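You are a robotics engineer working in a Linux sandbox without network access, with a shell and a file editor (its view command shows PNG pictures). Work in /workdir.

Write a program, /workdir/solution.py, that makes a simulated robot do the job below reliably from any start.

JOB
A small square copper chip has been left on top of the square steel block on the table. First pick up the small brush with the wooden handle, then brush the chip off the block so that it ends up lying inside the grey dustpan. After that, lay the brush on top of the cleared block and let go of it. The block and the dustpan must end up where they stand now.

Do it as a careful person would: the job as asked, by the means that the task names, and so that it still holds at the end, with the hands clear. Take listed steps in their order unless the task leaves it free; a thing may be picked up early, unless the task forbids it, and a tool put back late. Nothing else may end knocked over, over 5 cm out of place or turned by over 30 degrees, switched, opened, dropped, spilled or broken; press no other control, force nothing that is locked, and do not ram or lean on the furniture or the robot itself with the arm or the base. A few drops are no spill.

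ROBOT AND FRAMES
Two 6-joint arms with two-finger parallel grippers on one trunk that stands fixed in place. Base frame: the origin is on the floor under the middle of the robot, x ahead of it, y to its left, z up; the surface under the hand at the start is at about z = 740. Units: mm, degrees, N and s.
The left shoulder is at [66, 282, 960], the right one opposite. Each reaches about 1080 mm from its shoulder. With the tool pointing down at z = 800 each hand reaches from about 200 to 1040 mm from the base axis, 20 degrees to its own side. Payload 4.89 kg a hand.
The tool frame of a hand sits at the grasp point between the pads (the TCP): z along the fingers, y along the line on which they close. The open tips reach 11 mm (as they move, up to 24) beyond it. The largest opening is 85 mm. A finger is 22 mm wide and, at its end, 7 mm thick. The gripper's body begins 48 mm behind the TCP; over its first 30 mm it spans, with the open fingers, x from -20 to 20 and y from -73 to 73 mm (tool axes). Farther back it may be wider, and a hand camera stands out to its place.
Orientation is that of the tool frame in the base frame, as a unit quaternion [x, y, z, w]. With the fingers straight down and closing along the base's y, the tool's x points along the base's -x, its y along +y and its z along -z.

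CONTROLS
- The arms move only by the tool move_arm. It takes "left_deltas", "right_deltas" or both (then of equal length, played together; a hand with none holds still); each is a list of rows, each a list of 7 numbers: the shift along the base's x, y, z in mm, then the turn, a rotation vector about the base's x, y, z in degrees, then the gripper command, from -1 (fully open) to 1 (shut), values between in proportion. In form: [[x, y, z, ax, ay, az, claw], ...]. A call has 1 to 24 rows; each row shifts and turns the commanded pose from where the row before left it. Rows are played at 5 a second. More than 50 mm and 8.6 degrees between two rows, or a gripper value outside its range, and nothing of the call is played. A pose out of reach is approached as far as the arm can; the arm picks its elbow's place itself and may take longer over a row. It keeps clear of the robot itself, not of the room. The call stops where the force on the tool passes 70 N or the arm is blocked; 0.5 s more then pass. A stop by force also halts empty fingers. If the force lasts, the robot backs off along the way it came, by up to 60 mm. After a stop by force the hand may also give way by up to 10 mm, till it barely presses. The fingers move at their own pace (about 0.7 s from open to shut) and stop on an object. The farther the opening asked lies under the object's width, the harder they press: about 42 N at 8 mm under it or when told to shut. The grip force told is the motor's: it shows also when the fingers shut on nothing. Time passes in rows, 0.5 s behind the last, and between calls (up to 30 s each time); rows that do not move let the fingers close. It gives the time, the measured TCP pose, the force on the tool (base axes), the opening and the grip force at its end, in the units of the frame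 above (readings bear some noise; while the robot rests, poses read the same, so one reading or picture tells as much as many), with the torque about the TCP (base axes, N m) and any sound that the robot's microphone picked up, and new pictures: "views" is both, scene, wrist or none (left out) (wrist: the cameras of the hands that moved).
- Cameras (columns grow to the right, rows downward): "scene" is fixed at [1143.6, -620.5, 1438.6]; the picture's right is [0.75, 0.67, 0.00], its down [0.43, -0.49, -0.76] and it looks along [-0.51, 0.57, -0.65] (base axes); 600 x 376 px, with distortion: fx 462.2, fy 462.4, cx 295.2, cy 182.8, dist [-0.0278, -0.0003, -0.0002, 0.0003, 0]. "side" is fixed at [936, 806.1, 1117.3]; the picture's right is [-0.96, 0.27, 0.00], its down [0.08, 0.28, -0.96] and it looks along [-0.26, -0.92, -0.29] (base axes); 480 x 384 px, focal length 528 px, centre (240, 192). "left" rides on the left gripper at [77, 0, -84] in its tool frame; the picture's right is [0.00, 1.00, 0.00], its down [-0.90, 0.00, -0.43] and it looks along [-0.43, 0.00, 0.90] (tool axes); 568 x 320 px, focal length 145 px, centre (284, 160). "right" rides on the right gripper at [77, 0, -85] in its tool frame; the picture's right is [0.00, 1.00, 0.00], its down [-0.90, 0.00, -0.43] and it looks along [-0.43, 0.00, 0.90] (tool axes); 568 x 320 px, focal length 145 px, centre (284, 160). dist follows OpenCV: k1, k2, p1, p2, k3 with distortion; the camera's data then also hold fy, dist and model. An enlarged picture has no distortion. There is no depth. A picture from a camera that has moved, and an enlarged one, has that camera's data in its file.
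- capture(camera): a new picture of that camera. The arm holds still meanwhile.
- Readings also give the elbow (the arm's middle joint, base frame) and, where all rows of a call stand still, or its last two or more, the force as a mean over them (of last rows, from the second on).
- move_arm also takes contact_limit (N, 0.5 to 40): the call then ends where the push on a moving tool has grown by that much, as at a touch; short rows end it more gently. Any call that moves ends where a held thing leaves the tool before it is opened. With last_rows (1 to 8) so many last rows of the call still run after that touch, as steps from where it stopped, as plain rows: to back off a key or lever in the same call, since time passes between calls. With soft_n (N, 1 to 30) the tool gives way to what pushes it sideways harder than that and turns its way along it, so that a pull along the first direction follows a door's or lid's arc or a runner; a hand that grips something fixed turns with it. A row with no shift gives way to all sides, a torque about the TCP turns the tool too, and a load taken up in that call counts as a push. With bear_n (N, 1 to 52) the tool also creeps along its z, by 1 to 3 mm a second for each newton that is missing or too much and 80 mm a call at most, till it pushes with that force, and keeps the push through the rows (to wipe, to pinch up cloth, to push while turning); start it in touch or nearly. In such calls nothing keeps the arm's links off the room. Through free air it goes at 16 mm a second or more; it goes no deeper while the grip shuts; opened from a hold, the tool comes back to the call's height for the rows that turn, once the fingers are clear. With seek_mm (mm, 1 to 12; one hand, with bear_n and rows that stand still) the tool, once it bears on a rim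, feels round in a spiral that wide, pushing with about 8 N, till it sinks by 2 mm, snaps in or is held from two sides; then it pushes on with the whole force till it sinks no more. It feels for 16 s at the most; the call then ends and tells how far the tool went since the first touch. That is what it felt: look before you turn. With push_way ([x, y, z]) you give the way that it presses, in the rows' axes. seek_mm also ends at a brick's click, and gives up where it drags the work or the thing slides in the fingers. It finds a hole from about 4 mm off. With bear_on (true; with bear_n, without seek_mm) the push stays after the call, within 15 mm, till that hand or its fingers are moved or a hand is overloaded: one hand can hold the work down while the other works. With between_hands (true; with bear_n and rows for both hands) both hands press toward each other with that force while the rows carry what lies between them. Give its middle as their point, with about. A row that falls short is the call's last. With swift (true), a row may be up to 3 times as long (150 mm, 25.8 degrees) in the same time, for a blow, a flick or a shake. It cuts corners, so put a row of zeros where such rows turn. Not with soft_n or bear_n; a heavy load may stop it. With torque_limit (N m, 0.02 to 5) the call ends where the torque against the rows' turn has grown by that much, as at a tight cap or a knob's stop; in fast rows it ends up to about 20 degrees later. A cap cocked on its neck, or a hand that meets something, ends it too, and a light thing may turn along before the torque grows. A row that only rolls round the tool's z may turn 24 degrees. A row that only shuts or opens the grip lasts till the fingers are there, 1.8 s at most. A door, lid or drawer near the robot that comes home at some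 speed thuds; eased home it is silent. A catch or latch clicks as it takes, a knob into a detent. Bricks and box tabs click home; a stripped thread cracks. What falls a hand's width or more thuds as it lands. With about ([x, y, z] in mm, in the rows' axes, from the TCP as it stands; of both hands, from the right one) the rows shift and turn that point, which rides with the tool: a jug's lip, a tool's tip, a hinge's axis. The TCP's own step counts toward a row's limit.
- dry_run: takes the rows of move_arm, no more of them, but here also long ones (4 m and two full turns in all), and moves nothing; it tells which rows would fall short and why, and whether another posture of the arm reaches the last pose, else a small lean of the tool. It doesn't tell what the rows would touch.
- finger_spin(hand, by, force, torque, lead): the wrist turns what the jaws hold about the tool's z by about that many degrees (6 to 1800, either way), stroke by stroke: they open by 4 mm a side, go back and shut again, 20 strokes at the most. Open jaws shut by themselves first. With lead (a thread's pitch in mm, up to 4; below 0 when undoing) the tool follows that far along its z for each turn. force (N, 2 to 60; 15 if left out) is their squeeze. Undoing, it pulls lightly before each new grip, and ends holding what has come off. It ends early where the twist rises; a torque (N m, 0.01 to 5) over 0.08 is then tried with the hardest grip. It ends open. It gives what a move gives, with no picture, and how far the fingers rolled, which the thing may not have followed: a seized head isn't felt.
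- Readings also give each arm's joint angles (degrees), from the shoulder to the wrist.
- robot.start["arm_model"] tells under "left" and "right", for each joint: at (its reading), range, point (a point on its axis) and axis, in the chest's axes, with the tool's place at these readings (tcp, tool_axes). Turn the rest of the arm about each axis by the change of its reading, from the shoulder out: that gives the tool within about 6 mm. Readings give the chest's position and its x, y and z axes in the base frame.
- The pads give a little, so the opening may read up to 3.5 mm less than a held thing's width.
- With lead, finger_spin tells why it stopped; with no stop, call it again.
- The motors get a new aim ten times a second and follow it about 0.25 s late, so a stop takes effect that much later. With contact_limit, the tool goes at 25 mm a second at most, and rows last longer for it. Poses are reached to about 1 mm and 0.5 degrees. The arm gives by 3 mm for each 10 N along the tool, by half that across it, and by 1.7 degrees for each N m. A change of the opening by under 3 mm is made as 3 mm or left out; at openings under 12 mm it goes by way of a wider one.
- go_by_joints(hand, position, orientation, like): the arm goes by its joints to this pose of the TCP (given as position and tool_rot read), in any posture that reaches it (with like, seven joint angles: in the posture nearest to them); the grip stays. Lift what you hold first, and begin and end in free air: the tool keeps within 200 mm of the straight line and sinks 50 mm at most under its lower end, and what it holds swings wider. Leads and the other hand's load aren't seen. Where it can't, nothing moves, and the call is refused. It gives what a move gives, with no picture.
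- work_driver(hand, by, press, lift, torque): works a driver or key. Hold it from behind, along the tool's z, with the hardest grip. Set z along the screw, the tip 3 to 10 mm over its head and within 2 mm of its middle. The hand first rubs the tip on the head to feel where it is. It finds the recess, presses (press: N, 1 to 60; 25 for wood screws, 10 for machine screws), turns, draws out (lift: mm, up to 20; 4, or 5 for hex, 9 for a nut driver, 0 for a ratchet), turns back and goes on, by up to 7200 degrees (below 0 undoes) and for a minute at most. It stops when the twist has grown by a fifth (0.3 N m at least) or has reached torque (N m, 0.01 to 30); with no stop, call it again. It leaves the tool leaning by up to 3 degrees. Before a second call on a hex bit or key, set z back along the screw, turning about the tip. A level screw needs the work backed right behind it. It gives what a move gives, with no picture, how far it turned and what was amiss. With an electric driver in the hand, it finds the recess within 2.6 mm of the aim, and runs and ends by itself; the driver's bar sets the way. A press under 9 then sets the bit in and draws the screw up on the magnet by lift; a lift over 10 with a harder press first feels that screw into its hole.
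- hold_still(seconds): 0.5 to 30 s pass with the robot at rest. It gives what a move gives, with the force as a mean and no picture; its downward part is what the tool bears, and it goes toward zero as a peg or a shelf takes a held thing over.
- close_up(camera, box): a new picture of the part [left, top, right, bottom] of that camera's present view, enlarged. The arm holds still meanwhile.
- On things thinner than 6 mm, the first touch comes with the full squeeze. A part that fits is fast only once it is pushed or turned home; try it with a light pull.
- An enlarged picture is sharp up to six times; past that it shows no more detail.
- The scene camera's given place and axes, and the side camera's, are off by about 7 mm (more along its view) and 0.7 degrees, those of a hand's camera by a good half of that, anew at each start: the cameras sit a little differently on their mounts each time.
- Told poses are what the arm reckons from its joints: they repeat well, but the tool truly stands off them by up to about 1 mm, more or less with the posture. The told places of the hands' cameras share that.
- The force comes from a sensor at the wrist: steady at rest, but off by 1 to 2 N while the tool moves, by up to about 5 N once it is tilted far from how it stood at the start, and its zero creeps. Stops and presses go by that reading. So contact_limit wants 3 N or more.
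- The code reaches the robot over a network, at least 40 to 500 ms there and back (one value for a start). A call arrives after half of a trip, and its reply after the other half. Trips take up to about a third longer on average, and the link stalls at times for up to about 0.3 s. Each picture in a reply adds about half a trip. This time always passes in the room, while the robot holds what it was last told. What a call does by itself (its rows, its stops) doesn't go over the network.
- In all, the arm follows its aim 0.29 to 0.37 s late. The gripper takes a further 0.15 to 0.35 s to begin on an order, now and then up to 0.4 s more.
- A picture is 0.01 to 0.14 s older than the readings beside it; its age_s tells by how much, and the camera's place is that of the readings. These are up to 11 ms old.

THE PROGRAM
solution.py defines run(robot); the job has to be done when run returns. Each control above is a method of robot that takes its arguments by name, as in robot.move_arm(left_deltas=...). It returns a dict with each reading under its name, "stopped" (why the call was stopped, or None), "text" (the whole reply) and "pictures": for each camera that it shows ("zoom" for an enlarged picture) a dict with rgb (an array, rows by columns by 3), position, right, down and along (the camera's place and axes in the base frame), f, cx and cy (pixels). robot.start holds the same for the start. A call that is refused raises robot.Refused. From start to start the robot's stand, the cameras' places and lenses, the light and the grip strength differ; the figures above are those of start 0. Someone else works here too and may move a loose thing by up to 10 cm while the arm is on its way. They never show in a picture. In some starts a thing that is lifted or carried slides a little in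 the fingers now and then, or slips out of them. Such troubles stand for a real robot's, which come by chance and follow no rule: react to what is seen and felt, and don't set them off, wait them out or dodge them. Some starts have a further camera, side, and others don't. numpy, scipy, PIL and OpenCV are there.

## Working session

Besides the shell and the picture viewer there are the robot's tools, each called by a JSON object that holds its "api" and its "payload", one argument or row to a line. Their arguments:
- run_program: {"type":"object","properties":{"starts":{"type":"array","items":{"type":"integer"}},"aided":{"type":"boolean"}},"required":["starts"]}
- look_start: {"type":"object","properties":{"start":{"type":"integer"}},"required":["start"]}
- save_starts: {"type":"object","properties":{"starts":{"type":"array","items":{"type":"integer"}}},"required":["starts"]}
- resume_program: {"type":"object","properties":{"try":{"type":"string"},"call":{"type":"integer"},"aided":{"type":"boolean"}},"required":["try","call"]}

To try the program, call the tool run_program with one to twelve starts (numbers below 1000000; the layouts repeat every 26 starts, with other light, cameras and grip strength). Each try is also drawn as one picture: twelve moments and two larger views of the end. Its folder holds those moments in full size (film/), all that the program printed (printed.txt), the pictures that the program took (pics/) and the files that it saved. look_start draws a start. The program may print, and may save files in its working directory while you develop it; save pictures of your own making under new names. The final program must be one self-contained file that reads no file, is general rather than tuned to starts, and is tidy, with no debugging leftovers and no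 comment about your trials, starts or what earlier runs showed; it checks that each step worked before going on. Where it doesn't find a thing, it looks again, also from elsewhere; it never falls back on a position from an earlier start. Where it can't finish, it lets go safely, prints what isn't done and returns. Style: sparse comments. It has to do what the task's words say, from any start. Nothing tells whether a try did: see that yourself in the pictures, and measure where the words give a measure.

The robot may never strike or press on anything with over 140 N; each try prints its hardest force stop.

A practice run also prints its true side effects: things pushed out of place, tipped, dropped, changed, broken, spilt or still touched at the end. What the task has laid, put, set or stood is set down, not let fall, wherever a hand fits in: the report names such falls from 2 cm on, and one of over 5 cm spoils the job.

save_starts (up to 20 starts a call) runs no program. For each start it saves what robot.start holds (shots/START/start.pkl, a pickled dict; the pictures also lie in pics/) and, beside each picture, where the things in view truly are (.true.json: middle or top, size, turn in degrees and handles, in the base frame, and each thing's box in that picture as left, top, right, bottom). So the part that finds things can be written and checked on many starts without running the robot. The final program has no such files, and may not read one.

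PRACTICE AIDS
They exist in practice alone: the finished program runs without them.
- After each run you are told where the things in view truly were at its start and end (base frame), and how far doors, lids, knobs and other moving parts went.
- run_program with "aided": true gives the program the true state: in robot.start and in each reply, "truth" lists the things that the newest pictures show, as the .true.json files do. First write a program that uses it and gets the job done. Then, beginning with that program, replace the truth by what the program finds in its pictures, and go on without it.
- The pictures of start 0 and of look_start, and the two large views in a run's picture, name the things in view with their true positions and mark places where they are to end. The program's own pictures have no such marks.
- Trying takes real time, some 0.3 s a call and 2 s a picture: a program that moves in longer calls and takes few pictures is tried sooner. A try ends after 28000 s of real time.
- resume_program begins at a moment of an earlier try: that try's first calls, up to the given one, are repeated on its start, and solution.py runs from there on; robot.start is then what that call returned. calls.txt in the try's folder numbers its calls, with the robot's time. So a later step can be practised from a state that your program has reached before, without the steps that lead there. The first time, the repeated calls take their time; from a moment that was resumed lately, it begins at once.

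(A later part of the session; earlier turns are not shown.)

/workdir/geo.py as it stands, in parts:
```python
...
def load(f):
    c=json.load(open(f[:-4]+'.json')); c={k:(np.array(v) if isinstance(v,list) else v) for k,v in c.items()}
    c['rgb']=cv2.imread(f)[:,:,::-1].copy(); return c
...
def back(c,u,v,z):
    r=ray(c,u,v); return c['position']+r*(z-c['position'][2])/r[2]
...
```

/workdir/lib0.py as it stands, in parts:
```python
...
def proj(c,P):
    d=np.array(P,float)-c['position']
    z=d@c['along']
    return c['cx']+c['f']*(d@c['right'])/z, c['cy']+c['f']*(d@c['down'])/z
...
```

```bash
cd /workdir; mkdir -p src; cat > src/a_vision.py <<'E'
"""Brush a chip off a bench block into a dustpan, then lay the brush on the block.

The chip does not climb the pan's lip from the table. So the left hand takes the
brush, the right hand slides the pan up to the block and tips its lip up to just
under the block's top, and the chip is brushed across. The pan then goes back.
"""
from collections import namedtuple

import cv2
import numpy as np
from scipy.spatial.transform import Rotation

TABLE = 740.0
UP = np.array([0.0, 0.0, 1.0])

# Sizes in mm. Each thing's frame has its origin on its underside and z up.
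BLOCK_HALF, BLOCK_HIGH, BASE_HALF, BASE_HIGH = 50.0, 30.0, 60.0, 10.0
CHIP_HALF, CHIP_HIGH = 15.0, 7.0
# Pan: origin in the middle of the lip, x out of its mouth.
PAN_LONG, PAN_HALF, RIDGE, RIDGE_HIGH, FLOOR_HIGH = 218.5, 122.5, 40.0, 8.0, 4.5
# Brush: origin under its middle, x toward the head.
BRUSH_AXIS, BRISTLE_FRONT = 11.0, 82.0


# ---------------------------------------------------------------- geometry

def pose(place=(0, 0, 0), yaw=0.0, pitch=0.0):
    """A 4x4 pose; a positive pitch dips its x axis."""
    T = np.eye(4)
    T[:3, :3] = Rotation.from_euler("ZY", [yaw, pitch], degrees=True).as_matrix()
    T[:3, 3] = place
    return T


def nudge(step):
    T = np.eye(4)
    T[:3, :3] = Rotation.from_rotvec(step[3:], degrees=True).as_matrix()
    T[:3, 3] = step[:3]
    return T


def at(T, points):
    return np.asarray(points, float) @ T[:3, :3].T + T[:3, 3]


def inv(T):
    return np.linalg.inv(T)


def shifted(T, by):
    return pose(by) @ T


def yaw_of(T):
    return float(np.degrees(np.arctan2(T[1, 0], T[0, 0])))


def pitch_of(T):
    return float(-np.degrees(np.arcsin(np.clip(T[2, 0], -1, 1))))


def wrap(angle, period=360.0):
    return (angle + period / 2) % period - period / 2


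def apart(A, B):
    return float(np.linalg.norm(A[:2, 3] - B[:2, 3]))


def levelled(T, z=TABLE):
    return pose((T[0, 3], T[1, 3], z), yaw_of(T))


def slab(x0, x1, half, z0, z1, corner=0.0):
    rim = [(x, s * (half - corner)) for x in (x0, x1) for s in (-1, 1)]
    rim += [(x, s * half) for x in (x0 + corner, x1 - corner) for s in (-1, 1)]
    return np.array([(x, y, z) for x, y in rim for z in (z0, z1)], float)


def rod(*rings):
    turn = np.linspace(0, 2 * np.pi, 16, endpoint=False)
    return np.array([(x, r * np.cos(a), z + r * np.sin(a)) for x, z, r in rings for a in turn])


# parts: convex solids; shade: the map in which it stands out; level: height of its
# pattern; pattern: (map, sign, x0, x1, y0, y1) patches, of which the worst one counts.
Shape = namedtuple("Shape", "parts shade level pattern period")

BRUSH = Shape(
    [np.vstack([slab(28, 85, 9, 13, 19, 1), slab(29.3, 83.7, 7.7, 11.5, 20.5, 1)]),
     slab(36, BRISTLE_FRONT, 6.5, 0, 12),
     rod((15, BRUSH_AXIS, 7), (28, BRUSH_AXIS, 7)),
     rod((-85, BRUSH_AXIS, 7), (-83, BRUSH_AXIS, 9), (13, BRUSH_AXIS, 9), (15, BRUSH_AXIS, 7))],
    "warm", 13.0,
    [("wood", 1, -78, -30, -5, 5), ("wood", 1, -30, 30, -5, 5), ("wood", 1, 30, 78, -5, 5),
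     ("wood", -1, -85, 85, 20, 30), ("wood", -1, -85, 85, -30, -20),
     ("wood", -1, 95, 135, -12, 12), ("wood", -1, -135, -95, -12, 12)],
    180)
BLOCK = Shape(
    [np.vstack([slab(-60, 60, 60, 3, 7, 5), slab(-57, 57, 57, 0, BASE_HIGH, 5)]),
     slab(-BLOCK_HALF, BLOCK_HALF, BLOCK_HALF, BASE_HIGH, BLOCK_HIGH)],
    "dark", 12.0,
    [("thing", 1, 0, 56, -56, 56), ("thing", 1, -56, 0, -56, 56),
     ("thing", 1, -56, 56, 0, 56), ("thing", 1, -56, 56, -56, 0),
     ("thing", -1, 72, 92, -60, 60), ("thing", -1, -92, -72, -60, 60),
     ("thing", -1, -60, 60, 72, 92), ("thing", -1, -60, 60, -92, -72)],
    90)
PAN = Shape(
    [np.array([(x, s * y, z) for s in (-1, 1) for x, y, z in (
        (0, 120, 0.5), (-11, PAN_HALF, 0), (-11, PAN_HALF, 4), (-168, PAN_HALF, 50),
        (-PAN_LONG, PAN_HALF, 50), (-PAN_LONG, PAN_HALF, 0))], float),
     rod((-PAN_LONG, 44, 10), (-285, 49, 11), (-335, 53, 9.5), (-343, 54, 4))],
    "dark", 4.0,
    [("black", 1, -34, -6, 0, 105), ("black", 1, -34, -6, -105, 0),
     ("black", -1, -110, -50, -70, 70), ("thing", 1, -180, -50, 0, 110),
     ("thing", 1, -180, -50, -110, 0), ("thing", -1, 5, 20, -120, 120),
     ("thing", -1, -30, 0, 135, 160), ("thing", -1, -30, 0, -160, -135)],
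    360)


# ---------------------------------------------------------------- seeing

class View:
    """A picture, its camera, and maps of it that are scaled by the table's colour."""

    HAND = np.array([(70, 320), (150, 243), (205, 220), (212, 172),
                     (356, 172), (363, 220), (418, 243), (498, 320)])
    WORK = (450.0, 1200.0, -650.0, 650.0)

    def __init__(self, picture, on_hand=False, correction=np.eye(4)):
        T = np.eye(4)
        T[:3] = np.column_stack([picture[k] for k in ("right", "down", "along", "position")])
        self.T = correction @ T
        self.focal = np.array([picture["f"], picture.get("fy", picture["f"])], float)
        self.centre = np.array([picture["cx"], picture["cy"]], float) - 0.5
        self.dist = np.array(picture.get("dist", np.zeros(5)), float)
        rgb = cv2.GaussianBlur(np.asarray(picture["rgb"], np.float32), (0, 0), 0.6)
        self.clear = np.ones(rgb.shape[:2], np.float32)
        if on_hand:
            cv2.fillPoly(self.clear, [self.HAND], 0)
        self.rgb = rgb / self.table_colour(rgb)
        r, g, b = self.rgb.transpose(2, 0, 1)
        light = (r + g + b) / 3
        wood = np.clip(((r - b) / (r + b + 0.15) - 0.12) / 0.12, 0, 1)
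        self.maps = {
            "dark": -light, "warm": r - b, "red": r - g, "wood": wood,
            "thing": np.maximum(np.clip((0.82 - light) / 0.14, 0, 1), wood),
            "black": np.clip((0.50 - light) / 0.14, 0, 1)}

    def table_colour(self, rgb):
        uv = self.project(self.grid((620, 1100, -450, 450), 8, TABLE))
        colours = self.sample(rgb, uv)[self.sample(self.clear, uv) > 0.99]
        if len(colours) < 50:
            colours = rgb.reshape(-1, 3)
        light = colours.sum(1)
        return np.maximum(np.median(colours[light >= np.percentile(light, 50)], axis=0), 20)

    def project(self, points):
        p = (np.asarray(points, float) - self.T[:3, 3]) @ self.T[:3, :3]
        x, y = (np.clip(p[..., k] / np.maximum(p[..., 2], 1.0), -30, 30) for k in (0, 1))
        k1, k2, p1, p2, k3 = self.dist
        r2 = np.minimum(x * x + y * y, 1.5)
        gain = 1 + r2 * (k1 + r2 * (k2 + r2 * k3))
        bent = np.stack([x * gain + 2 * p1 * x * y + p2 * (r2 + 2 * x * x),
                         y * gain + 2 * p2 * x * y + p1 * (r2 + 2 * y * y)], -1)
        return bent * self.focal + self.centre

    @staticmethod
    def grid(area, step, z):
        x, y = np.meshgrid(np.arange(area[0], area[1], step), np.arange(area[2], area[3], step))
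        return np.stack([x, y, np.full(x.shape, z)], -1)

    @staticmethod
    def sample(image, uv):
        return cv2.remap(image, uv.astype(np.float32), None, cv2.INTER_LINEAR)


def search(view, shape, z=TABLE, step=3.0, count=3):
    """The best matches of a shape's pattern in the picture as seen from above."""
    x0, x1, y0, y1 = View.WORK
    middle = ((x0 + x1) / 2, (y0 + y1) / 2, z)
    half = np.hypot(x1 - x0, y1 - y0) / 2
    names = sorted({patch[0] for patch in shape.pattern})
    uv = view.project(view.grid(View.WORK, step, z + shape.level))
    seen = view.sample(view.clear, uv)
    above = {name: view.sample(view.maps[name], uv) * seen for name in names}
    above["seen"] = seen
    size, pad = int(2 * half / step), int(200 / step)
    found = []
    for yaw in np.arange(0, shape.period, 6.0):
        T = pose(middle, yaw) @ pose((-half, -half, 0))
        warp = np.column_stack([T[:2, :2], (T[:2, 3] - (x0, y0)) / step])
        sums = {name: cv2.integral(np.pad(cv2.warpAffine(
            image, warp, (size, size), flags=cv2.WARP_INVERSE_MAP | cv2.INTER_LINEAR), pad),
            sdepth=cv2.CV_32F) for name, image in above.items()}
        scores = []
        for name, sign, *box in shape.pattern:
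            a, b, c, d = (pad + int(round(v / step + 0.5)) for v in box)
            total, weight = (S[d:d + size:2, b:b + size:2] - S[c:c + size:2, b:b + size:2]
                             - S[d:d + size:2, a:a + size:2] + S[c:c + size:2, a:a + size:2]
                             for S in (sums[name], sums["seen"]))
            doubt = 0.15 * ((b - a) * (d - c) - weight) + 1e-3
            share = (total + 0.5 * doubt) / (weight + doubt)
            scores.append(share if sign > 0 else 1 - share)
        score = (np.min(scores, 0) + np.mean(scores, 0)) / 2
        row, col = np.unravel_index(score.argmax(), score.shape)
        found.append((float(score[row, col]), T @ pose((2 * col * step, 2 * row * step, 0))))
    best = []
    for score, T in sorted(found, key=lambda item: -item[0]):
        if score > 0.55 and all(apart(T, other) > 40 for other in best):
            best.append(T)
    return best[:count]


def outline(view, shape, T, spacing=2.0):
    """Points of the shape (its own frame) that lie on its silhouette, with their normals."""
    hulls = []
    for part in shape.parts:
        uv = view.project(at(T, part))
        order = cv2.convexHull(uv.astype(np.float32), returnPoints=False)[:, 0]
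        edge = np.roll(uv[order], -1, 0) - uv[order]
        length = np.maximum(np.linalg.norm(edge, axis=1), 1e-6)
        hulls.append((part[order], uv[order], edge[:, ::-1] * (1, -1) / length[:, None], length))
    points, normals = [], []
    for own, (corners, _, normal, length) in enumerate(hulls):
        ends = np.cumsum(length)
        run = np.arange(spacing / 2, ends[-1], max(spacing, ends[-1] / 600))
        side = np.searchsorted(ends, run)
        part = (1 - (ends[side] - run) / length[side])[:, None]
        P = corners[side] * (1 - part) + np.roll(corners, -1, 0)[side] * part
        uv = view.project(at(T, P))
        free = np.ones(len(P), bool)
        for other, (_, rim, outward, _) in enumerate(hulls):
            if other != own:
                free &= ((uv[:, None] - rim) * outward).sum(2).max(1) > 0.5
        points.append(P[free])
        normals.append(normal[side][free])
    return np.vstack(points), np.vstack(normals)


def edges(view, shape, T, reach, masked):
    """Silhouette points, their normals, and where the picture has an edge along these."""
    P, normal = outline(view, shape, T)
    if not len(P):
        return P, normal, np.zeros((0, 2)), np.zeros(0, bool)
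    uv = view.project(at(T, P))
    t = np.arange(-reach - 1.5, reach + 1.6, 0.5)
    line = uv[:, None] + normal[:, None] * t[None, :, None]
    visible = view.sample(view.clear if masked else np.ones_like(view.clear), line).min(1) > 0.99
    profile = view.sample(view.maps[shape.shade], line)
    drop = profile[:, :-2] - profile[:, 2:]
    t = t[1:-1]
    peak = (drop[:, 1:-1] >= drop[:, :-2]) & (drop[:, 1:-1] >= drop[:, 2:])
    k = (drop[:, 1:-1] * peak * np.exp(-0.5 * (t[1:-1] / reach) ** 2)).argmax(1) + 1
    rows = np.arange(len(P))
    a, b, c = drop[rows, k - 1], drop[rows, k], drop[rows, k + 1]
    offset = t[k] + 0.5 * np.clip((c - a) / np.maximum(2 * (2 * b - a - c), 1e-6), -0.5, 0.5)
    hit = peak[rows, k - 1] & (b > 0.03)
    return P[visible], normal[visible], (uv + normal * offset[:, None])[visible], hit[visible]


FLAT = (30, 30, 0.01, 0.01, 0.01, 10)
LOOSE = (30, 30, 20, 0.01, 15, 10)
FREE = (30, 30, 20, 5, 10, 10)


def fit(views, shape, guess, spread=FLAT, reaches=(6, 4, 2.5, 2, 2), masked=True):
    """Fit the silhouette to the pictures' edges. Gives the pose and the share that matches.

    spread: how far the guess may be off, along and about its own axes (mm, degrees).
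    """
    x, prior = np.zeros(6), 1 / np.array(spread, float)
    share = 0.0
    for reach in reaches:
        seen = [(view, *edges(view, shape, guess @ nudge(x), reach, masked)) for view in views]
        total = sum(len(hit) for *_, hit in seen)
        if sum(hit.sum() for *_, hit in seen) < 20:
            return guess, 0.0

        def misses(step):
            T = guess @ nudge(step)
            return np.concatenate([((view.project(at(T, P[hit])) - uv[hit]) * n[hit]).sum(1)
                                   for view, P, n, uv, hit in seen])

        miss = misses(x)
        J = np.column_stack([(misses(x + 0.1 * e) - miss) / 0.1 for e in np.eye(6)])
        for scale in (1.0, 0.6, 0.35, 0.25):
            w = 1 / (1 + (miss / (scale * reach)) ** 2)
            move = np.linalg.solve(J.T @ (J * w[:, None]) + np.diag(prior ** 2),
                                   -J.T @ (w * miss) - prior ** 2 * x)
            x, miss = x + move, miss + J @ move
        share = float((np.abs(miss) < 1.3).sum() / total)
    return guess @ nudge(x), share


def neck_contrast(view, T):
    """How much less like wood the brush is where its ferrule should be than opposite it."""
    x = np.linspace(-80, 80, 161)
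    P = np.stack(np.broadcast_arrays(x[None], np.array([-4, 0, 4])[:, None], 16), -1)
    red = view.sample(view.maps["red"], view.project(at(T, P))).mean(0)
    return float(red[abs(x + 21) < 7].mean() - red[abs(x - 21) < 7].mean())


def find(view, shape, z=TABLE, spread=FLAT):
    """Pose of the shape in a picture, or None."""
    best, best_share = None, 0.55
    for guess in search(view, shape, z):
        T, share = fit([view], shape, guess, spread)
        if shape is BRUSH and neck_contrast(view, T) < 0:
            T, share = fit([view], shape, T @ pose(yaw=180), spread)
        if share > best_share:
            best, best_share = T, share + 0.1
    return best
E
cat > t1.py <<'E'
import pickle,json,glob,time,sys
exec(open('src/a_vision.py').read())
np.set_printoptions(precision=1,suppress=True,linewidth=150)
def truths(K):
    o={}
    b=K.get('bra');
    if b: o['brush']=pose((*b['centre'][:2],740),b['yaw']+90)
    b=K.get('ste');
    if b: o['block']=pose((*b['centre'][:2],740),b['yaw'])
    b=K.get('dusT');
    if b: o['pan']=pose((*b['top'][:2],740),b['yaw'])@pose((133.5,0,0))
    return o
SH={'brush':BRUSH,'block':BLOCK,'pan':PAN}
def draw(view,pic,shape,T,scale=4,box=None):
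    im=cv2.resize(pic['rgb'],None,fx=scale,fy=scale,interpolation=cv2.INTER_CUBIC)
    P,n=outline(view,shape,T,3); uv=(view.project(at(T,P))+.5)*scale-.5
    for u,v in uv: cv2.circle(im,(int(round(u)),int(round(v))),1,(0,0,255),-1)
    lo=np.maximum(uv.min(0)-30,0).astype(int);hi=(uv.max(0)+30).astype(int)
    return im[lo[1]:hi[1],lo[0]:hi[0],::-1]
if __name__=='__main__':
  for s in range(int(sys.argv[1]),int(sys.argv[2])):
    d=pickle.load(open(f'shots/{s}/start.pkl','rb')); K={}
    for f in glob.glob(f'shots/{s}/pics/*.true.json'):
        for t in json.load(open(f))['things']: K[t['name'][:3]+('T' if 'top' in t else '')]=t
    G=truths(K); line=f'{s:2d}'
    t0=time.time()
    for cam in('scene','left','right'):
        v=View(d['pictures'][cam],cam in('left','right')); line+=' |'+cam[0]
        for n,sh in SH.items():
            T=find(v,sh)
            line+=' %s:'%n[:2]+('   --   ' if T is None else '%3.0f %4.0f'%(apart(T,G[n]),wrap(yaw_of(T)-yaw_of(G[n]),90 if n=='block' else 360)))
    print(line,'%.1fs'%(time.time()-t0))
E
python3 t1.py 0 40
```

```text
 0 |s br: 27    0 bl: 21   -0 pa: 18   -0 |l br:   --    bl:  9    1 pa: 24    1 |r br:  3   -0 bl:  2    0 pa:406   47 3.1s
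 1 |s br: 32   -0 bl: 23   -1 pa:   --    |l br:   --    bl:  4    1 pa: 12   -1 |r br:  7    0 bl:  4    0 pa:   --    3.1s
 2 |s br: 16   -1 bl: 13   -1 pa: 12   -1 |l br:   --    bl: 11    0 pa: 26   -1 |r br: 10    0 bl:  4    0 pa:   --    3.2s
 3 |s br: 10    0 bl:  9   -0 pa:  7   -0 |l br:  5    1 bl:  3    0 pa:  4   -0 |r br: 11   -1 bl:   --    pa:440  140 3.2s
 4 |s br:  5   -0 bl:  8   -0 pa: 11   -0 |l br:   --    bl:  4   -0 pa:  8   -1 |r br: 16   -0 bl:  8   -0 pa:  4   -3 3.1s
 5 |s br:  2    1 bl:  6    0 pa: 11    0 |l br: 11   -0 bl: 14    0 pa: 29    0 |r br: 12   -0 bl:530    0 pa:   --    3.1s
 6 |s br: 10   -0 bl:  7   -0 pa:   --    |l br:   --    bl:  2    1 pa:  1    0 |r br: 10   -1 bl:  5   -0 pa:484   49 3.0s
 7 |s br: 39    0 bl: 27   -1 pa: 16   -1 |l br:   --    bl:  6    0 pa:  4    0 |r br: 29   -0 bl: 15   -1 pa:   --    2.4s
 8 |s br:  9   -0 bl: 12   -1 pa: 16    0 |l br:   --    bl:  4    1 pa:  6    0 |r br:  8   -0 bl:  8   -0 pa:166   85 2.5s
 9 |s br: 11    0 bl: 12   -0 pa: 12   -0 |l br:   --    bl:  3    0 pa:  5   -1 |r br:  8   -3 bl:   --    pa:   --    2.7s
10 |s br:  4    1 bl:  6    1 pa:  5    0 |l br:   --    bl:  7    0 pa: 15   -1 |r br:  8   -1 bl:  7    1 pa:   --    3.5s
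11 |s br: 17    1 bl: 22    0 pa: 27    1 |l br:  2    0 bl:  3    0 pa: 10    1 |r br:  5   -0 bl:  2    0 pa:172   84 3.5s
12 |s br: 13   -1 bl:  8   -1 pa:   --    |l br:   --    bl:  1    1 pa:  5   -0 |r br:  4    0 bl:   --    pa:   --    2.6s
13 |s br:  4    0 bl:  4    0 pa:  6    0 |l br:   --    bl:   --    pa:286  177 |r br: 13    0 bl:   --    pa:   --    2.7s
14 |s br: 13   -1 bl: 14   -1 pa: 13   -1 |l br:   --    bl: 10    0 pa: 13   -0 |r br:  8    0 bl:  8   -0 pa:180   79 2.6s
15 |s br: 13    0 bl: 11   -0 pa:   --    |l br:   --    bl:   --    pa:   --    |r br:  5   -1 bl:  8   -0 pa:511   47 2.6s
16 |s br: 11    0 bl:  8   -0 pa:  4    1 |l br:   --    bl:537   13 pa:  8   -1 |r br:  4    0 bl:  3    0 pa:  3   -1 3.0s
17 |s br:  7    1 bl:  7    0 pa:   --    |l br:   --    bl:  1   -0 pa:  7   -0 |r br:  4   -1 bl:   --    pa:438  137 2.5s
18 |s br: 14   -0 bl: 11   -1 pa: 10   -1 |l br:  2    1 bl:  4    0 pa:  5   -0 |r br: 11   -1 bl:  7   -1 pa:  8   -2 2.5s
19 |s br: 15   -0 bl: 16   -0 pa: 17   -0 |l br:   --    bl: 12    0 pa: 24   -1 |r br:  5   -0 bl:   --    pa:   --    2.4s
20 |s br: 20    0 bl: 20    0 pa:   --    |l br:   --    bl:  8    0 pa: 17   -1 |r br:  6   -1 bl:  5   -1 pa:746   90 2.6s
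21 |s br: 21    1 bl: 24    0 pa: 30   -0 |l br:   --    bl: 11   -0 pa: 24   -1 |r br:  5   -1 bl:  4   -1 pa:477   47 4.1s
22 |s br: 21   -0 bl: 13   -1 pa:  8   -1 |l br:   --    bl:   --    pa:174   90 |r br:  4   -0 bl:   --    pa:   --    2.6s
23 |s br: 17    1 bl: 20   -0 pa: 19    0 |l br:   --    bl:  3    1 pa:  5   -1 |r br:  8   -1 bl:  8    0 pa:   --    2.4s
24 |s br:  9    1 bl:  6    1 pa:  5    1 |l br:   --    bl:   --    pa:284  180 |r br:  2   -1 bl:   --    pa:   --    2.5s
25 |s br:  7    0 bl:  5    0 pa:  2   -0 |l br:   --    bl:   --    pa:175   91 |r br: 18   -0 bl:  9    0 pa:   --    2.5s
26 |s br: 31   -0 bl: 30   -0 pa: 30   -0 |l br:   --    bl:  7    0 pa: 15   -0 |r br: 10   -1 bl:  8   -1 pa:182   86 2.8s
27 |s br:  4    1 bl:  4    1 pa:   --    |l br:   --    bl:  4   -1 pa:  8   -1 |r br: 13   -1 bl: 10   -0 pa:180   82 3.0s
28 |s br: 27    0 bl: 20    0 pa:   --    |l br:  5   -0 bl:  3   -0 pa:  3   -1 |r br: 10   -0 bl:  5    0 pa:  1   -2 2.7s
29 |s br: 18    1 bl: 12    0 pa:  7    0 |l br:   --    bl:  5    0 pa:  7    0 |r br:  5   -0 bl:  1   -1 pa:  5   -2 2.5s
30 |s br:  3    0 bl:  5   -0 pa:   --    |l br:  5    0 bl:  5    0 pa:  5    0 |r br:  5   -1 bl:  5   -1 pa:   --    2.8s
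31 |s br: 31   -0 bl: 24    1 pa:   --    |l br:  4   -0 bl:  5    0 pa:   --    |r br:  3   -0 bl:  1   -0 pa:269  137 2.7s
32 |s br: 11    1 bl: 13    0 pa: 15    0 |l br:   --    bl:   --    pa: 24   -2 |r br:  4   -0 bl:  4    1 pa:   --    2.8s
33 |s br: 14    0 bl: 14    0 pa: 13    0 |l br:   --    bl: 18    0 pa: 37   -2 |r br:  1   -1 bl:   --    pa:363  139 3.0s
34 |s br:  7   -1 bl:  6   -1 pa:  6   -1 |l br:  7    0 bl: 10    0 pa: 24   -0 |r br: 16   -1 bl:  9   -1 pa:   --    2.7s
35 |s br: 10    0 bl:  8    0 pa:  6    0 |l br:   --    bl:  3    1 pa:  7   -1 |r br: 12   -0 bl: 11   -2 pa:178   89 2.7s
36 |s br: 25    1 bl: 19    0 pa: 16    0 |l br:   --    bl: 14    0 pa: 27   -2 |r br: 10   -1 bl:   --    pa:   --    2.3s
37 |s br: 13    0 bl: 14   -0 pa: 14   -0 |l br:  2    1 bl:  5    1 pa: 12   -1 |r br:  9   -0 bl: 10    0 pa:415   48 2.9s
38 |s br: 14    0 bl: 12    0 pa: 12    0 |l br:   --    bl:   --    pa:  8   -0 |r br: 18   -1 bl:   --    pa:   --    3.2s
39 |s br: 12   -0 bl:  7   -0 pa:  7   -1 |l br:   --    bl: 11    0 pa: 21   -1 |r br: 14   -0 bl:  6    0 pa:  7   -3 2.6s
```

```bash
cd /workdir && ls && cat src/a_vision.py
```

```text
exp.py
exp_t.txt
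geo.py
kin.py
lib0.py
m.py
pics
runs
shots
solution.py
src
start0
t1.py
view
"""Brush a chip off a bench block into a dustpan, then lay the brush on the block.

The chip does not climb the pan's lip from the table. So the left hand takes the
brush, the right hand slides the pan up to the block and tips its lip up to just
under the block's top, and the chip is brushed across. The pan then goes back.
"""
from collections import namedtuple

import cv2
import numpy as np
from scipy.spatial.transform import Rotation

TABLE = 740.0
UP = np.array([0.0, 0.0, 1.0])

# Sizes in mm. Each thing's frame has its origin on its underside and z up.
BLOCK_HALF, BLOCK_HIGH, BASE_HALF, BASE_HIGH = 50.0, 30.0, 60.0, 10.0
CHIP_HALF, CHIP_HIGH = 15.0, 7.0
# Pan: origin in the middle of the lip, x out of its mouth.
PAN_LONG, PAN_HALF, RIDGE, RIDGE_HIGH, FLOOR_HIGH = 218.5, 122.5, 40.0, 8.0, 4.5
# Brush: origin under its middle, x toward the head.
BRUSH_AXIS, BRISTLE_FRONT = 11.0, 82.0


# ---------------------------------------------------------------- geometry

def pose(place=(0, 0, 0), yaw=0.0, pitch=0.0):
    """A 4x4 pose; a positive pitch dips its x axis."""
    T = np.eye(4)
    T[:3, :3] = Rotation.from_euler("ZY", [yaw, pitch], degrees=True).as_matrix()
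    T[:3, 3] = place
    return T


def nudge(step):
    T = np.eye(4)
    T[:3, :3] = Rotation.from_rotvec(step[3:], degrees=True).as_matrix()
    T[:3, 3] = step[:3]
    return T


def at(T, points):
    return np.asarray(points, float) @ T[:3, :3].T + T[:3, 3]


def inv(T):
    return np.linalg.inv(T)


def shifted(T, by):
    return pose(by) @ T


def yaw_of(T):
    return float(np.degrees(np.arctan2(T[1, 0], T[0, 0])))


def pitch_of(T):
    return float(-np.degrees(np.arcsin(np.clip(T[2, 0], -1, 1))))


def wrap(angle, period=360.0):
    return (angle + period / 2) % period - period / 2


def apart(A, B):
    return float(np.linalg.norm(A[:2, 3] - B[:2, 3]))


def levelled(T, z=TABLE):
    return pose((T[0, 3], T[1, 3], z), yaw_of(T))


def slab(x0, x1, half, z0, z1, corner=0.0):
    rim = [(x, s * (half - corner)) for x in (x0, x1) for s in (-1, 1)]
    rim += [(x, s * half) for x in (x0 + corner, x1 - corner) for s in (-1, 1)]
    return np.array([(x, y, z) for x, y in rim for z in (z0, z1)], float)


def rod(*rings):
    turn = np.linspace(0, 2 * np.pi, 16, endpoint=False)
    return np.array([(x, r * np.cos(a), z + r * np.sin(a)) for x, z, r in rings for a in turn])


# parts: convex solids; shade: the map in which it stands out; level: height of its
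# pattern; pattern: (map, sign, x0, x1, y0, y1) patches, of which the worst one counts.
Shape = namedtuple("Shape", "parts shade level pattern period")

BRUSH = Shape(
    [np.vstack([slab(28, 85, 9, 13, 19, 1), slab(29.3, 83.7, 7.7, 11.5, 20.5, 1)]),
     slab(36, BRISTLE_FRONT, 6.5, 0, 12),
     rod((15, BRUSH_AXIS, 7), (28, BRUSH_AXIS, 7)),
     rod((-85, BRUSH_AXIS, 7), (-83, BRUSH_AXIS, 9), (13, BRUSH_AXIS, 9), (15, BRUSH_AXIS, 7))],
    "warm", 13.0,
    [("wood", 1, -78, -30, -5, 5), ("wood", 1, -30, 30, -5, 5), ("wood", 1, 30, 78, -5, 5),
     ("wood", -1, -85, 85, 20, 30), ("wood", -1, -85, 85, -30, -20),
     ("wood", -1, 95, 135, -12, 12), ("wood", -1, -135, -95, -12, 12)],
    180)
BLOCK = Shape(
    [np.vstack([slab(-60, 60, 60, 3, 7, 5), slab(-57, 57, 57, 0, BASE_HIGH, 5)]),
     slab(-BLOCK_HALF, BLOCK_HALF, BLOCK_HALF, BASE_HIGH, BLOCK_HIGH)],
    "dark", 12.0,
    [("thing", 1, 0, 56, -56, 56), ("thing", 1, -56, 0, -56, 56),
     ("thing", 1, -56, 56, 0, 56), ("thing", 1, -56, 56, -56, 0),
     ("thing", -1, 72, 92, -60, 60), ("thing", -1, -92, -72, -60, 60),
     ("thing", -1, -60, 60, 72, 92), ("thing", -1, -60, 60, -92, -72)],
    90)
PAN = Shape(
    [np.array([(x, s * y, z) for s in (-1, 1) for x, y, z in (
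        (0, 120, 0.5), (-11, PAN_HALF, 0), (-11, PAN_HALF, 4), (-168, PAN_HALF, 50),
        (-PAN_LONG, PAN_HALF, 50), (-PAN_LONG, PAN_HALF, 0))], float),
     rod((-PAN_LONG, 44, 10), (-285, 49, 11), (-335, 53, 9.5), (-343, 54, 4))],
    "dark", 4.0,
    [("black", 1, -34, -6, 0, 105), ("black", 1, -34, -6, -105, 0),
     ("black", -1, -110, -50, -70, 70), ("thing", 1, -180, -50, 0, 110),
     ("thing", 1, -180, -50, -110, 0), ("thing", -1, 5, 20, -120, 120),
     ("thing", -1, -30, 0, 135, 160), ("thing", -1, -30, 0, -160, -135)],
    360)


# ---------------------------------------------------------------- seeing

class View:
    """A picture, its camera, and maps of it that are scaled by the table's colour."""

    HAND = np.array([(70, 320), (150, 243), (205, 220), (212, 172),
                     (356, 172), (363, 220), (418, 243), (498, 320)])
    WORK = (450.0, 1200.0, -650.0, 650.0)

    def __init__(self, picture, on_hand=False, correction=np.eye(4)):
        T = np.eye(4)
        T[:3] = np.column_stack([picture[k] for k in ("right", "down", "along", "position")])
        self.T = correction @ T
        self.focal = np.array([picture["f"], picture.get("fy", picture["f"])], float)
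        self.centre = np.array([picture["cx"], picture["cy"]], float) - 0.5
        self.dist = np.array(picture.get("dist", np.zeros(5)), float)
        rgb = cv2.GaussianBlur(np.asarray(picture["rgb"], np.float32), (0, 0), 0.6)
        self.clear = np.ones(rgb.shape[:2], np.float32)
        if on_hand:
            cv2.fillPoly(self.clear, [self.HAND], 0)
        self.rgb = rgb / self.table_colour(rgb)
        r, g, b = self.rgb.transpose(2, 0, 1)
        light = (r + g + b) / 3
        wood = np.clip(((r - b) / (r + b + 0.15) - 0.12) / 0.12, 0, 1)
        self.maps = {
            "dark": -light, "warm": r - b, "red": r - g, "wood": wood,
            "thing": np.maximum(np.clip((0.82 - light) / 0.14, 0, 1), wood),
            "black": np.clip((0.50 - light) / 0.14, 0, 1)}

    def table_colour(self, rgb):
        uv = self.project(self.grid((620, 1100, -450, 450), 8, TABLE))
        colours = self.sample(rgb, uv)[self.sample(self.clear, uv) > 0.99]
        if len(colours) < 50:
            colours = rgb.reshape(-1, 3)
        light = colours.sum(1)
        return np.maximum(np.median(colours[light >= np.percentile(light, 50)], axis=0), 20)

    def project(self, points):
        p = (np.asarray(points, float) - self.T[:3, 3]) @ self.T[:3, :3]
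        x, y = (np.clip(p[..., k] / np.maximum(p[..., 2], 1.0), -30, 30) for k in (0, 1))
        k1, k2, p1, p2, k3 = self.dist
        r2 = np.minimum(x * x + y * y, 1.5)
        gain = 1 + r2 * (k1 + r2 * (k2 + r2 * k3))
        bent = np.stack([x * gain + 2 * p1 * x * y + p2 * (r2 + 2 * x * x),
                         y * gain + 2 * p2 * x * y + p1 * (r2 + 2 * y * y)], -1)
        return bent * self.focal + self.centre

    @staticmethod
    def grid(area, step, z):
        x, y = np.meshgrid(np.arange(area[0], area[1], step), np.arange(area[2], area[3], step))
        return np.stack([x, y, np.full(x.shape, z)], -1)

    @staticmethod
    def sample(image, uv):
        return cv2.remap(image, uv.astype(np.float32), None, cv2.INTER_LINEAR)


def search(view, shape, z=TABLE, step=3.0, count=3):
    """The best matches of a shape's pattern in the picture as seen from above."""
    x0, x1, y0, y1 = View.WORK
    middle = ((x0 + x1) / 2, (y0 + y1) / 2, z)
    half = np.hypot(x1 - x0, y1 - y0) / 2
    names = sorted({patch[0] for patch in shape.pattern})
    uv = view.project(view.grid(View.WORK, step, z + shape.level))
    seen = view.sample(view.clear, uv)
    above = {name: view.sample(view.maps[name], uv) * seen for name in names}
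    above["seen"] = seen
    size, pad = int(2 * half / step), int(200 / step)
    found = []
    for yaw in np.arange(0, shape.period, 6.0):
        T = pose(middle, yaw) @ pose((-half, -half, 0))
        warp = np.column_stack([T[:2, :2], (T[:2, 3] - (x0, y0)) / step])
        sums = {name: cv2.integral(np.pad(cv2.warpAffine(
            image, warp, (size, size), flags=cv2.WARP_INVERSE_MAP | cv2.INTER_LINEAR), pad),
            sdepth=cv2.CV_32F) for name, image in above.items()}
        scores = []
        for name, sign, *box in shape.pattern:
            a, b, c, d = (pad + int(round(v / step + 0.5)) for v in box)
            total, weight = (S[d:d + size:2, b:b + size:2] - S[c:c + size:2, b:b + size:2]
                             - S[d:d + size:2, a:a + size:2] + S[c:c + size:2, a:a + size:2]
                             for S in (sums[name], sums["seen"]))
            doubt = 0.15 * ((b - a) * (d - c) - weight) + 1e-3
            share = (total + 0.5 * doubt) / (weight + doubt)
            scores.append(share if sign > 0 else 1 - share)
        score = (np.min(scores, 0) + np.mean(scores, 0)) / 2
        row, col = np.unravel_index(score.argmax(), score.shape)
        found.append((float(score[row, col]), T @ pose((2 * col * step, 2 * row * step, 0))))
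    best = []
    for score, T in sorted(found, key=lambda item: -item[0]):
        if score > 0.55 and all(apart(T, other) > 40 for other in best):
            best.append(T)
    return best[:count]


def outline(view, shape, T, spacing=2.0):
    """Points of the shape (its own frame) that lie on its silhouette, with their normals."""
    hulls = []
    for part in shape.parts:
        uv = view.project(at(T, part))
        order = cv2.convexHull(uv.astype(np.float32), returnPoints=False)[:, 0]
        edge = np.roll(uv[order], -1, 0) - uv[order]
        length = np.maximum(np.linalg.norm(edge, axis=1), 1e-6)
        hulls.append((part[order], uv[order], edge[:, ::-1] * (1, -1) / length[:, None], length))
    points, normals = [], []
    for own, (corners, _, normal, length) in enumerate(hulls):
        ends = np.cumsum(length)
        run = np.arange(spacing / 2, ends[-1], max(spacing, ends[-1] / 600))
        side = np.searchsorted(ends, run)
        part = (1 - (ends[side] - run) / length[side])[:, None]
        P = corners[side] * (1 - part) + np.roll(corners, -1, 0)[side] * part
        uv = view.project(at(T, P))
        free = np.ones(len(P), bool)
        for other, (_, rim, outward, _) in enumerate(hulls):
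            if other != own:
                free &= ((uv[:, None] - rim) * outward).sum(2).max(1) > 0.5
        points.append(P[free])
        normals.append(normal[side][free])
    return np.vstack(points), np.vstack(normals)


def edges(view, shape, T, reach, masked):
    """Silhouette points, their normals, and where the picture has an edge along these."""
    P, normal = outline(view, shape, T)
    if not len(P):
        return P, normal, np.zeros((0, 2)), np.zeros(0, bool)
    uv = view.project(at(T, P))
    t = np.arange(-reach - 1.5, reach + 1.6, 0.5)
    line = uv[:, None] + normal[:, None] * t[None, :, None]
    visible = view.sample(view.clear if masked else np.ones_like(view.clear), line).min(1) > 0.99
    profile = view.sample(view.maps[shape.shade], line)
    drop = profile[:, :-2] - profile[:, 2:]
    t = t[1:-1]
    peak = (drop[:, 1:-1] >= drop[:, :-2]) & (drop[:, 1:-1] >= drop[:, 2:])
    k = (drop[:, 1:-1] * peak * np.exp(-0.5 * (t[1:-1] / reach) ** 2)).argmax(1) + 1
    rows = np.arange(len(P))
    a, b, c = drop[rows, k - 1], drop[rows, k], drop[rows, k + 1]
    offset = t[k] + 0.5 * np.clip((c - a) / np.maximum(2 * (2 * b - a - c), 1e-6), -0.5, 0.5)
    hit = peak[rows, k - 1] & (b > 0.03)
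    return P[visible], normal[visible], (uv + normal * offset[:, None])[visible], hit[visible]


FLAT = (30, 30, 0.01, 0.01, 0.01, 10)
LOOSE = (30, 30, 20, 0.01, 15, 10)
FREE = (30, 30, 20, 5, 10, 10)


def fit(views, shape, guess, spread=FLAT, reaches=(6, 4, 2.5, 2, 2), masked=True):
    """Fit the silhouette to the pictures' edges. Gives the pose and the share that matches.

    spread: how far the guess may be off, along and about its own axes (mm, degrees).
    """
    x, prior = np.zeros(6), 1 / np.array(spread, float)
    share = 0.0
    for reach in reaches:
        seen = [(view, *edges(view, shape, guess @ nudge(x), reach, masked)) for view in views]
        total = sum(len(hit) for *_, hit in seen)
        if sum(hit.sum() for *_, hit in seen) < 20:
            return guess, 0.0

        def misses(step):
            T = guess @ nudge(step)
            return np.concatenate([((view.project(at(T, P[hit])) - uv[hit]) * n[hit]).sum(1)
                                   for view, P, n, uv, hit in seen])

        miss = misses(x)
        J = np.column_stack([(misses(x + 0.1 * e) - miss) / 0.1 for e in np.eye(6)])
        for scale in (1.0, 0.6, 0.35, 0.25):
            w = 1 / (1 + (miss / (scale * reach)) ** 2)
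            move = np.linalg.solve(J.T @ (J * w[:, None]) + np.diag(prior ** 2),
                                   -J.T @ (w * miss) - prior ** 2 * x)
            x, miss = x + move, miss + J @ move
        share = float((np.abs(miss) < 1.3).sum() / total)
    return guess @ nudge(x), share


def neck_contrast(view, T):
    """How much less like wood the brush is where its ferrule should be than opposite it."""
    x = np.linspace(-80, 80, 161)
    P = np.stack(np.broadcast_arrays(x[None], np.array([-4, 0, 4])[:, None], 16), -1)
    red = view.sample(view.maps["red"], view.project(at(T, P))).mean(0)
    return float(red[abs(x + 21) < 7].mean() - red[abs(x - 21) < 7].mean())


def find(view, shape, z=TABLE, spread=FLAT):
    """Pose of the shape in a picture, or None."""
    best, best_share = None, 0.55
    for guess in search(view, shape, z):
        T, share = fit([view], shape, guess, spread)
        if shape is BRUSH and neck_contrast(view, T) < 0:
            T, share = fit([view], shape, T @ pose(yaw=180), spread)
        if share > best_share:
            best, best_share = T, share + 0.1
    return best
```

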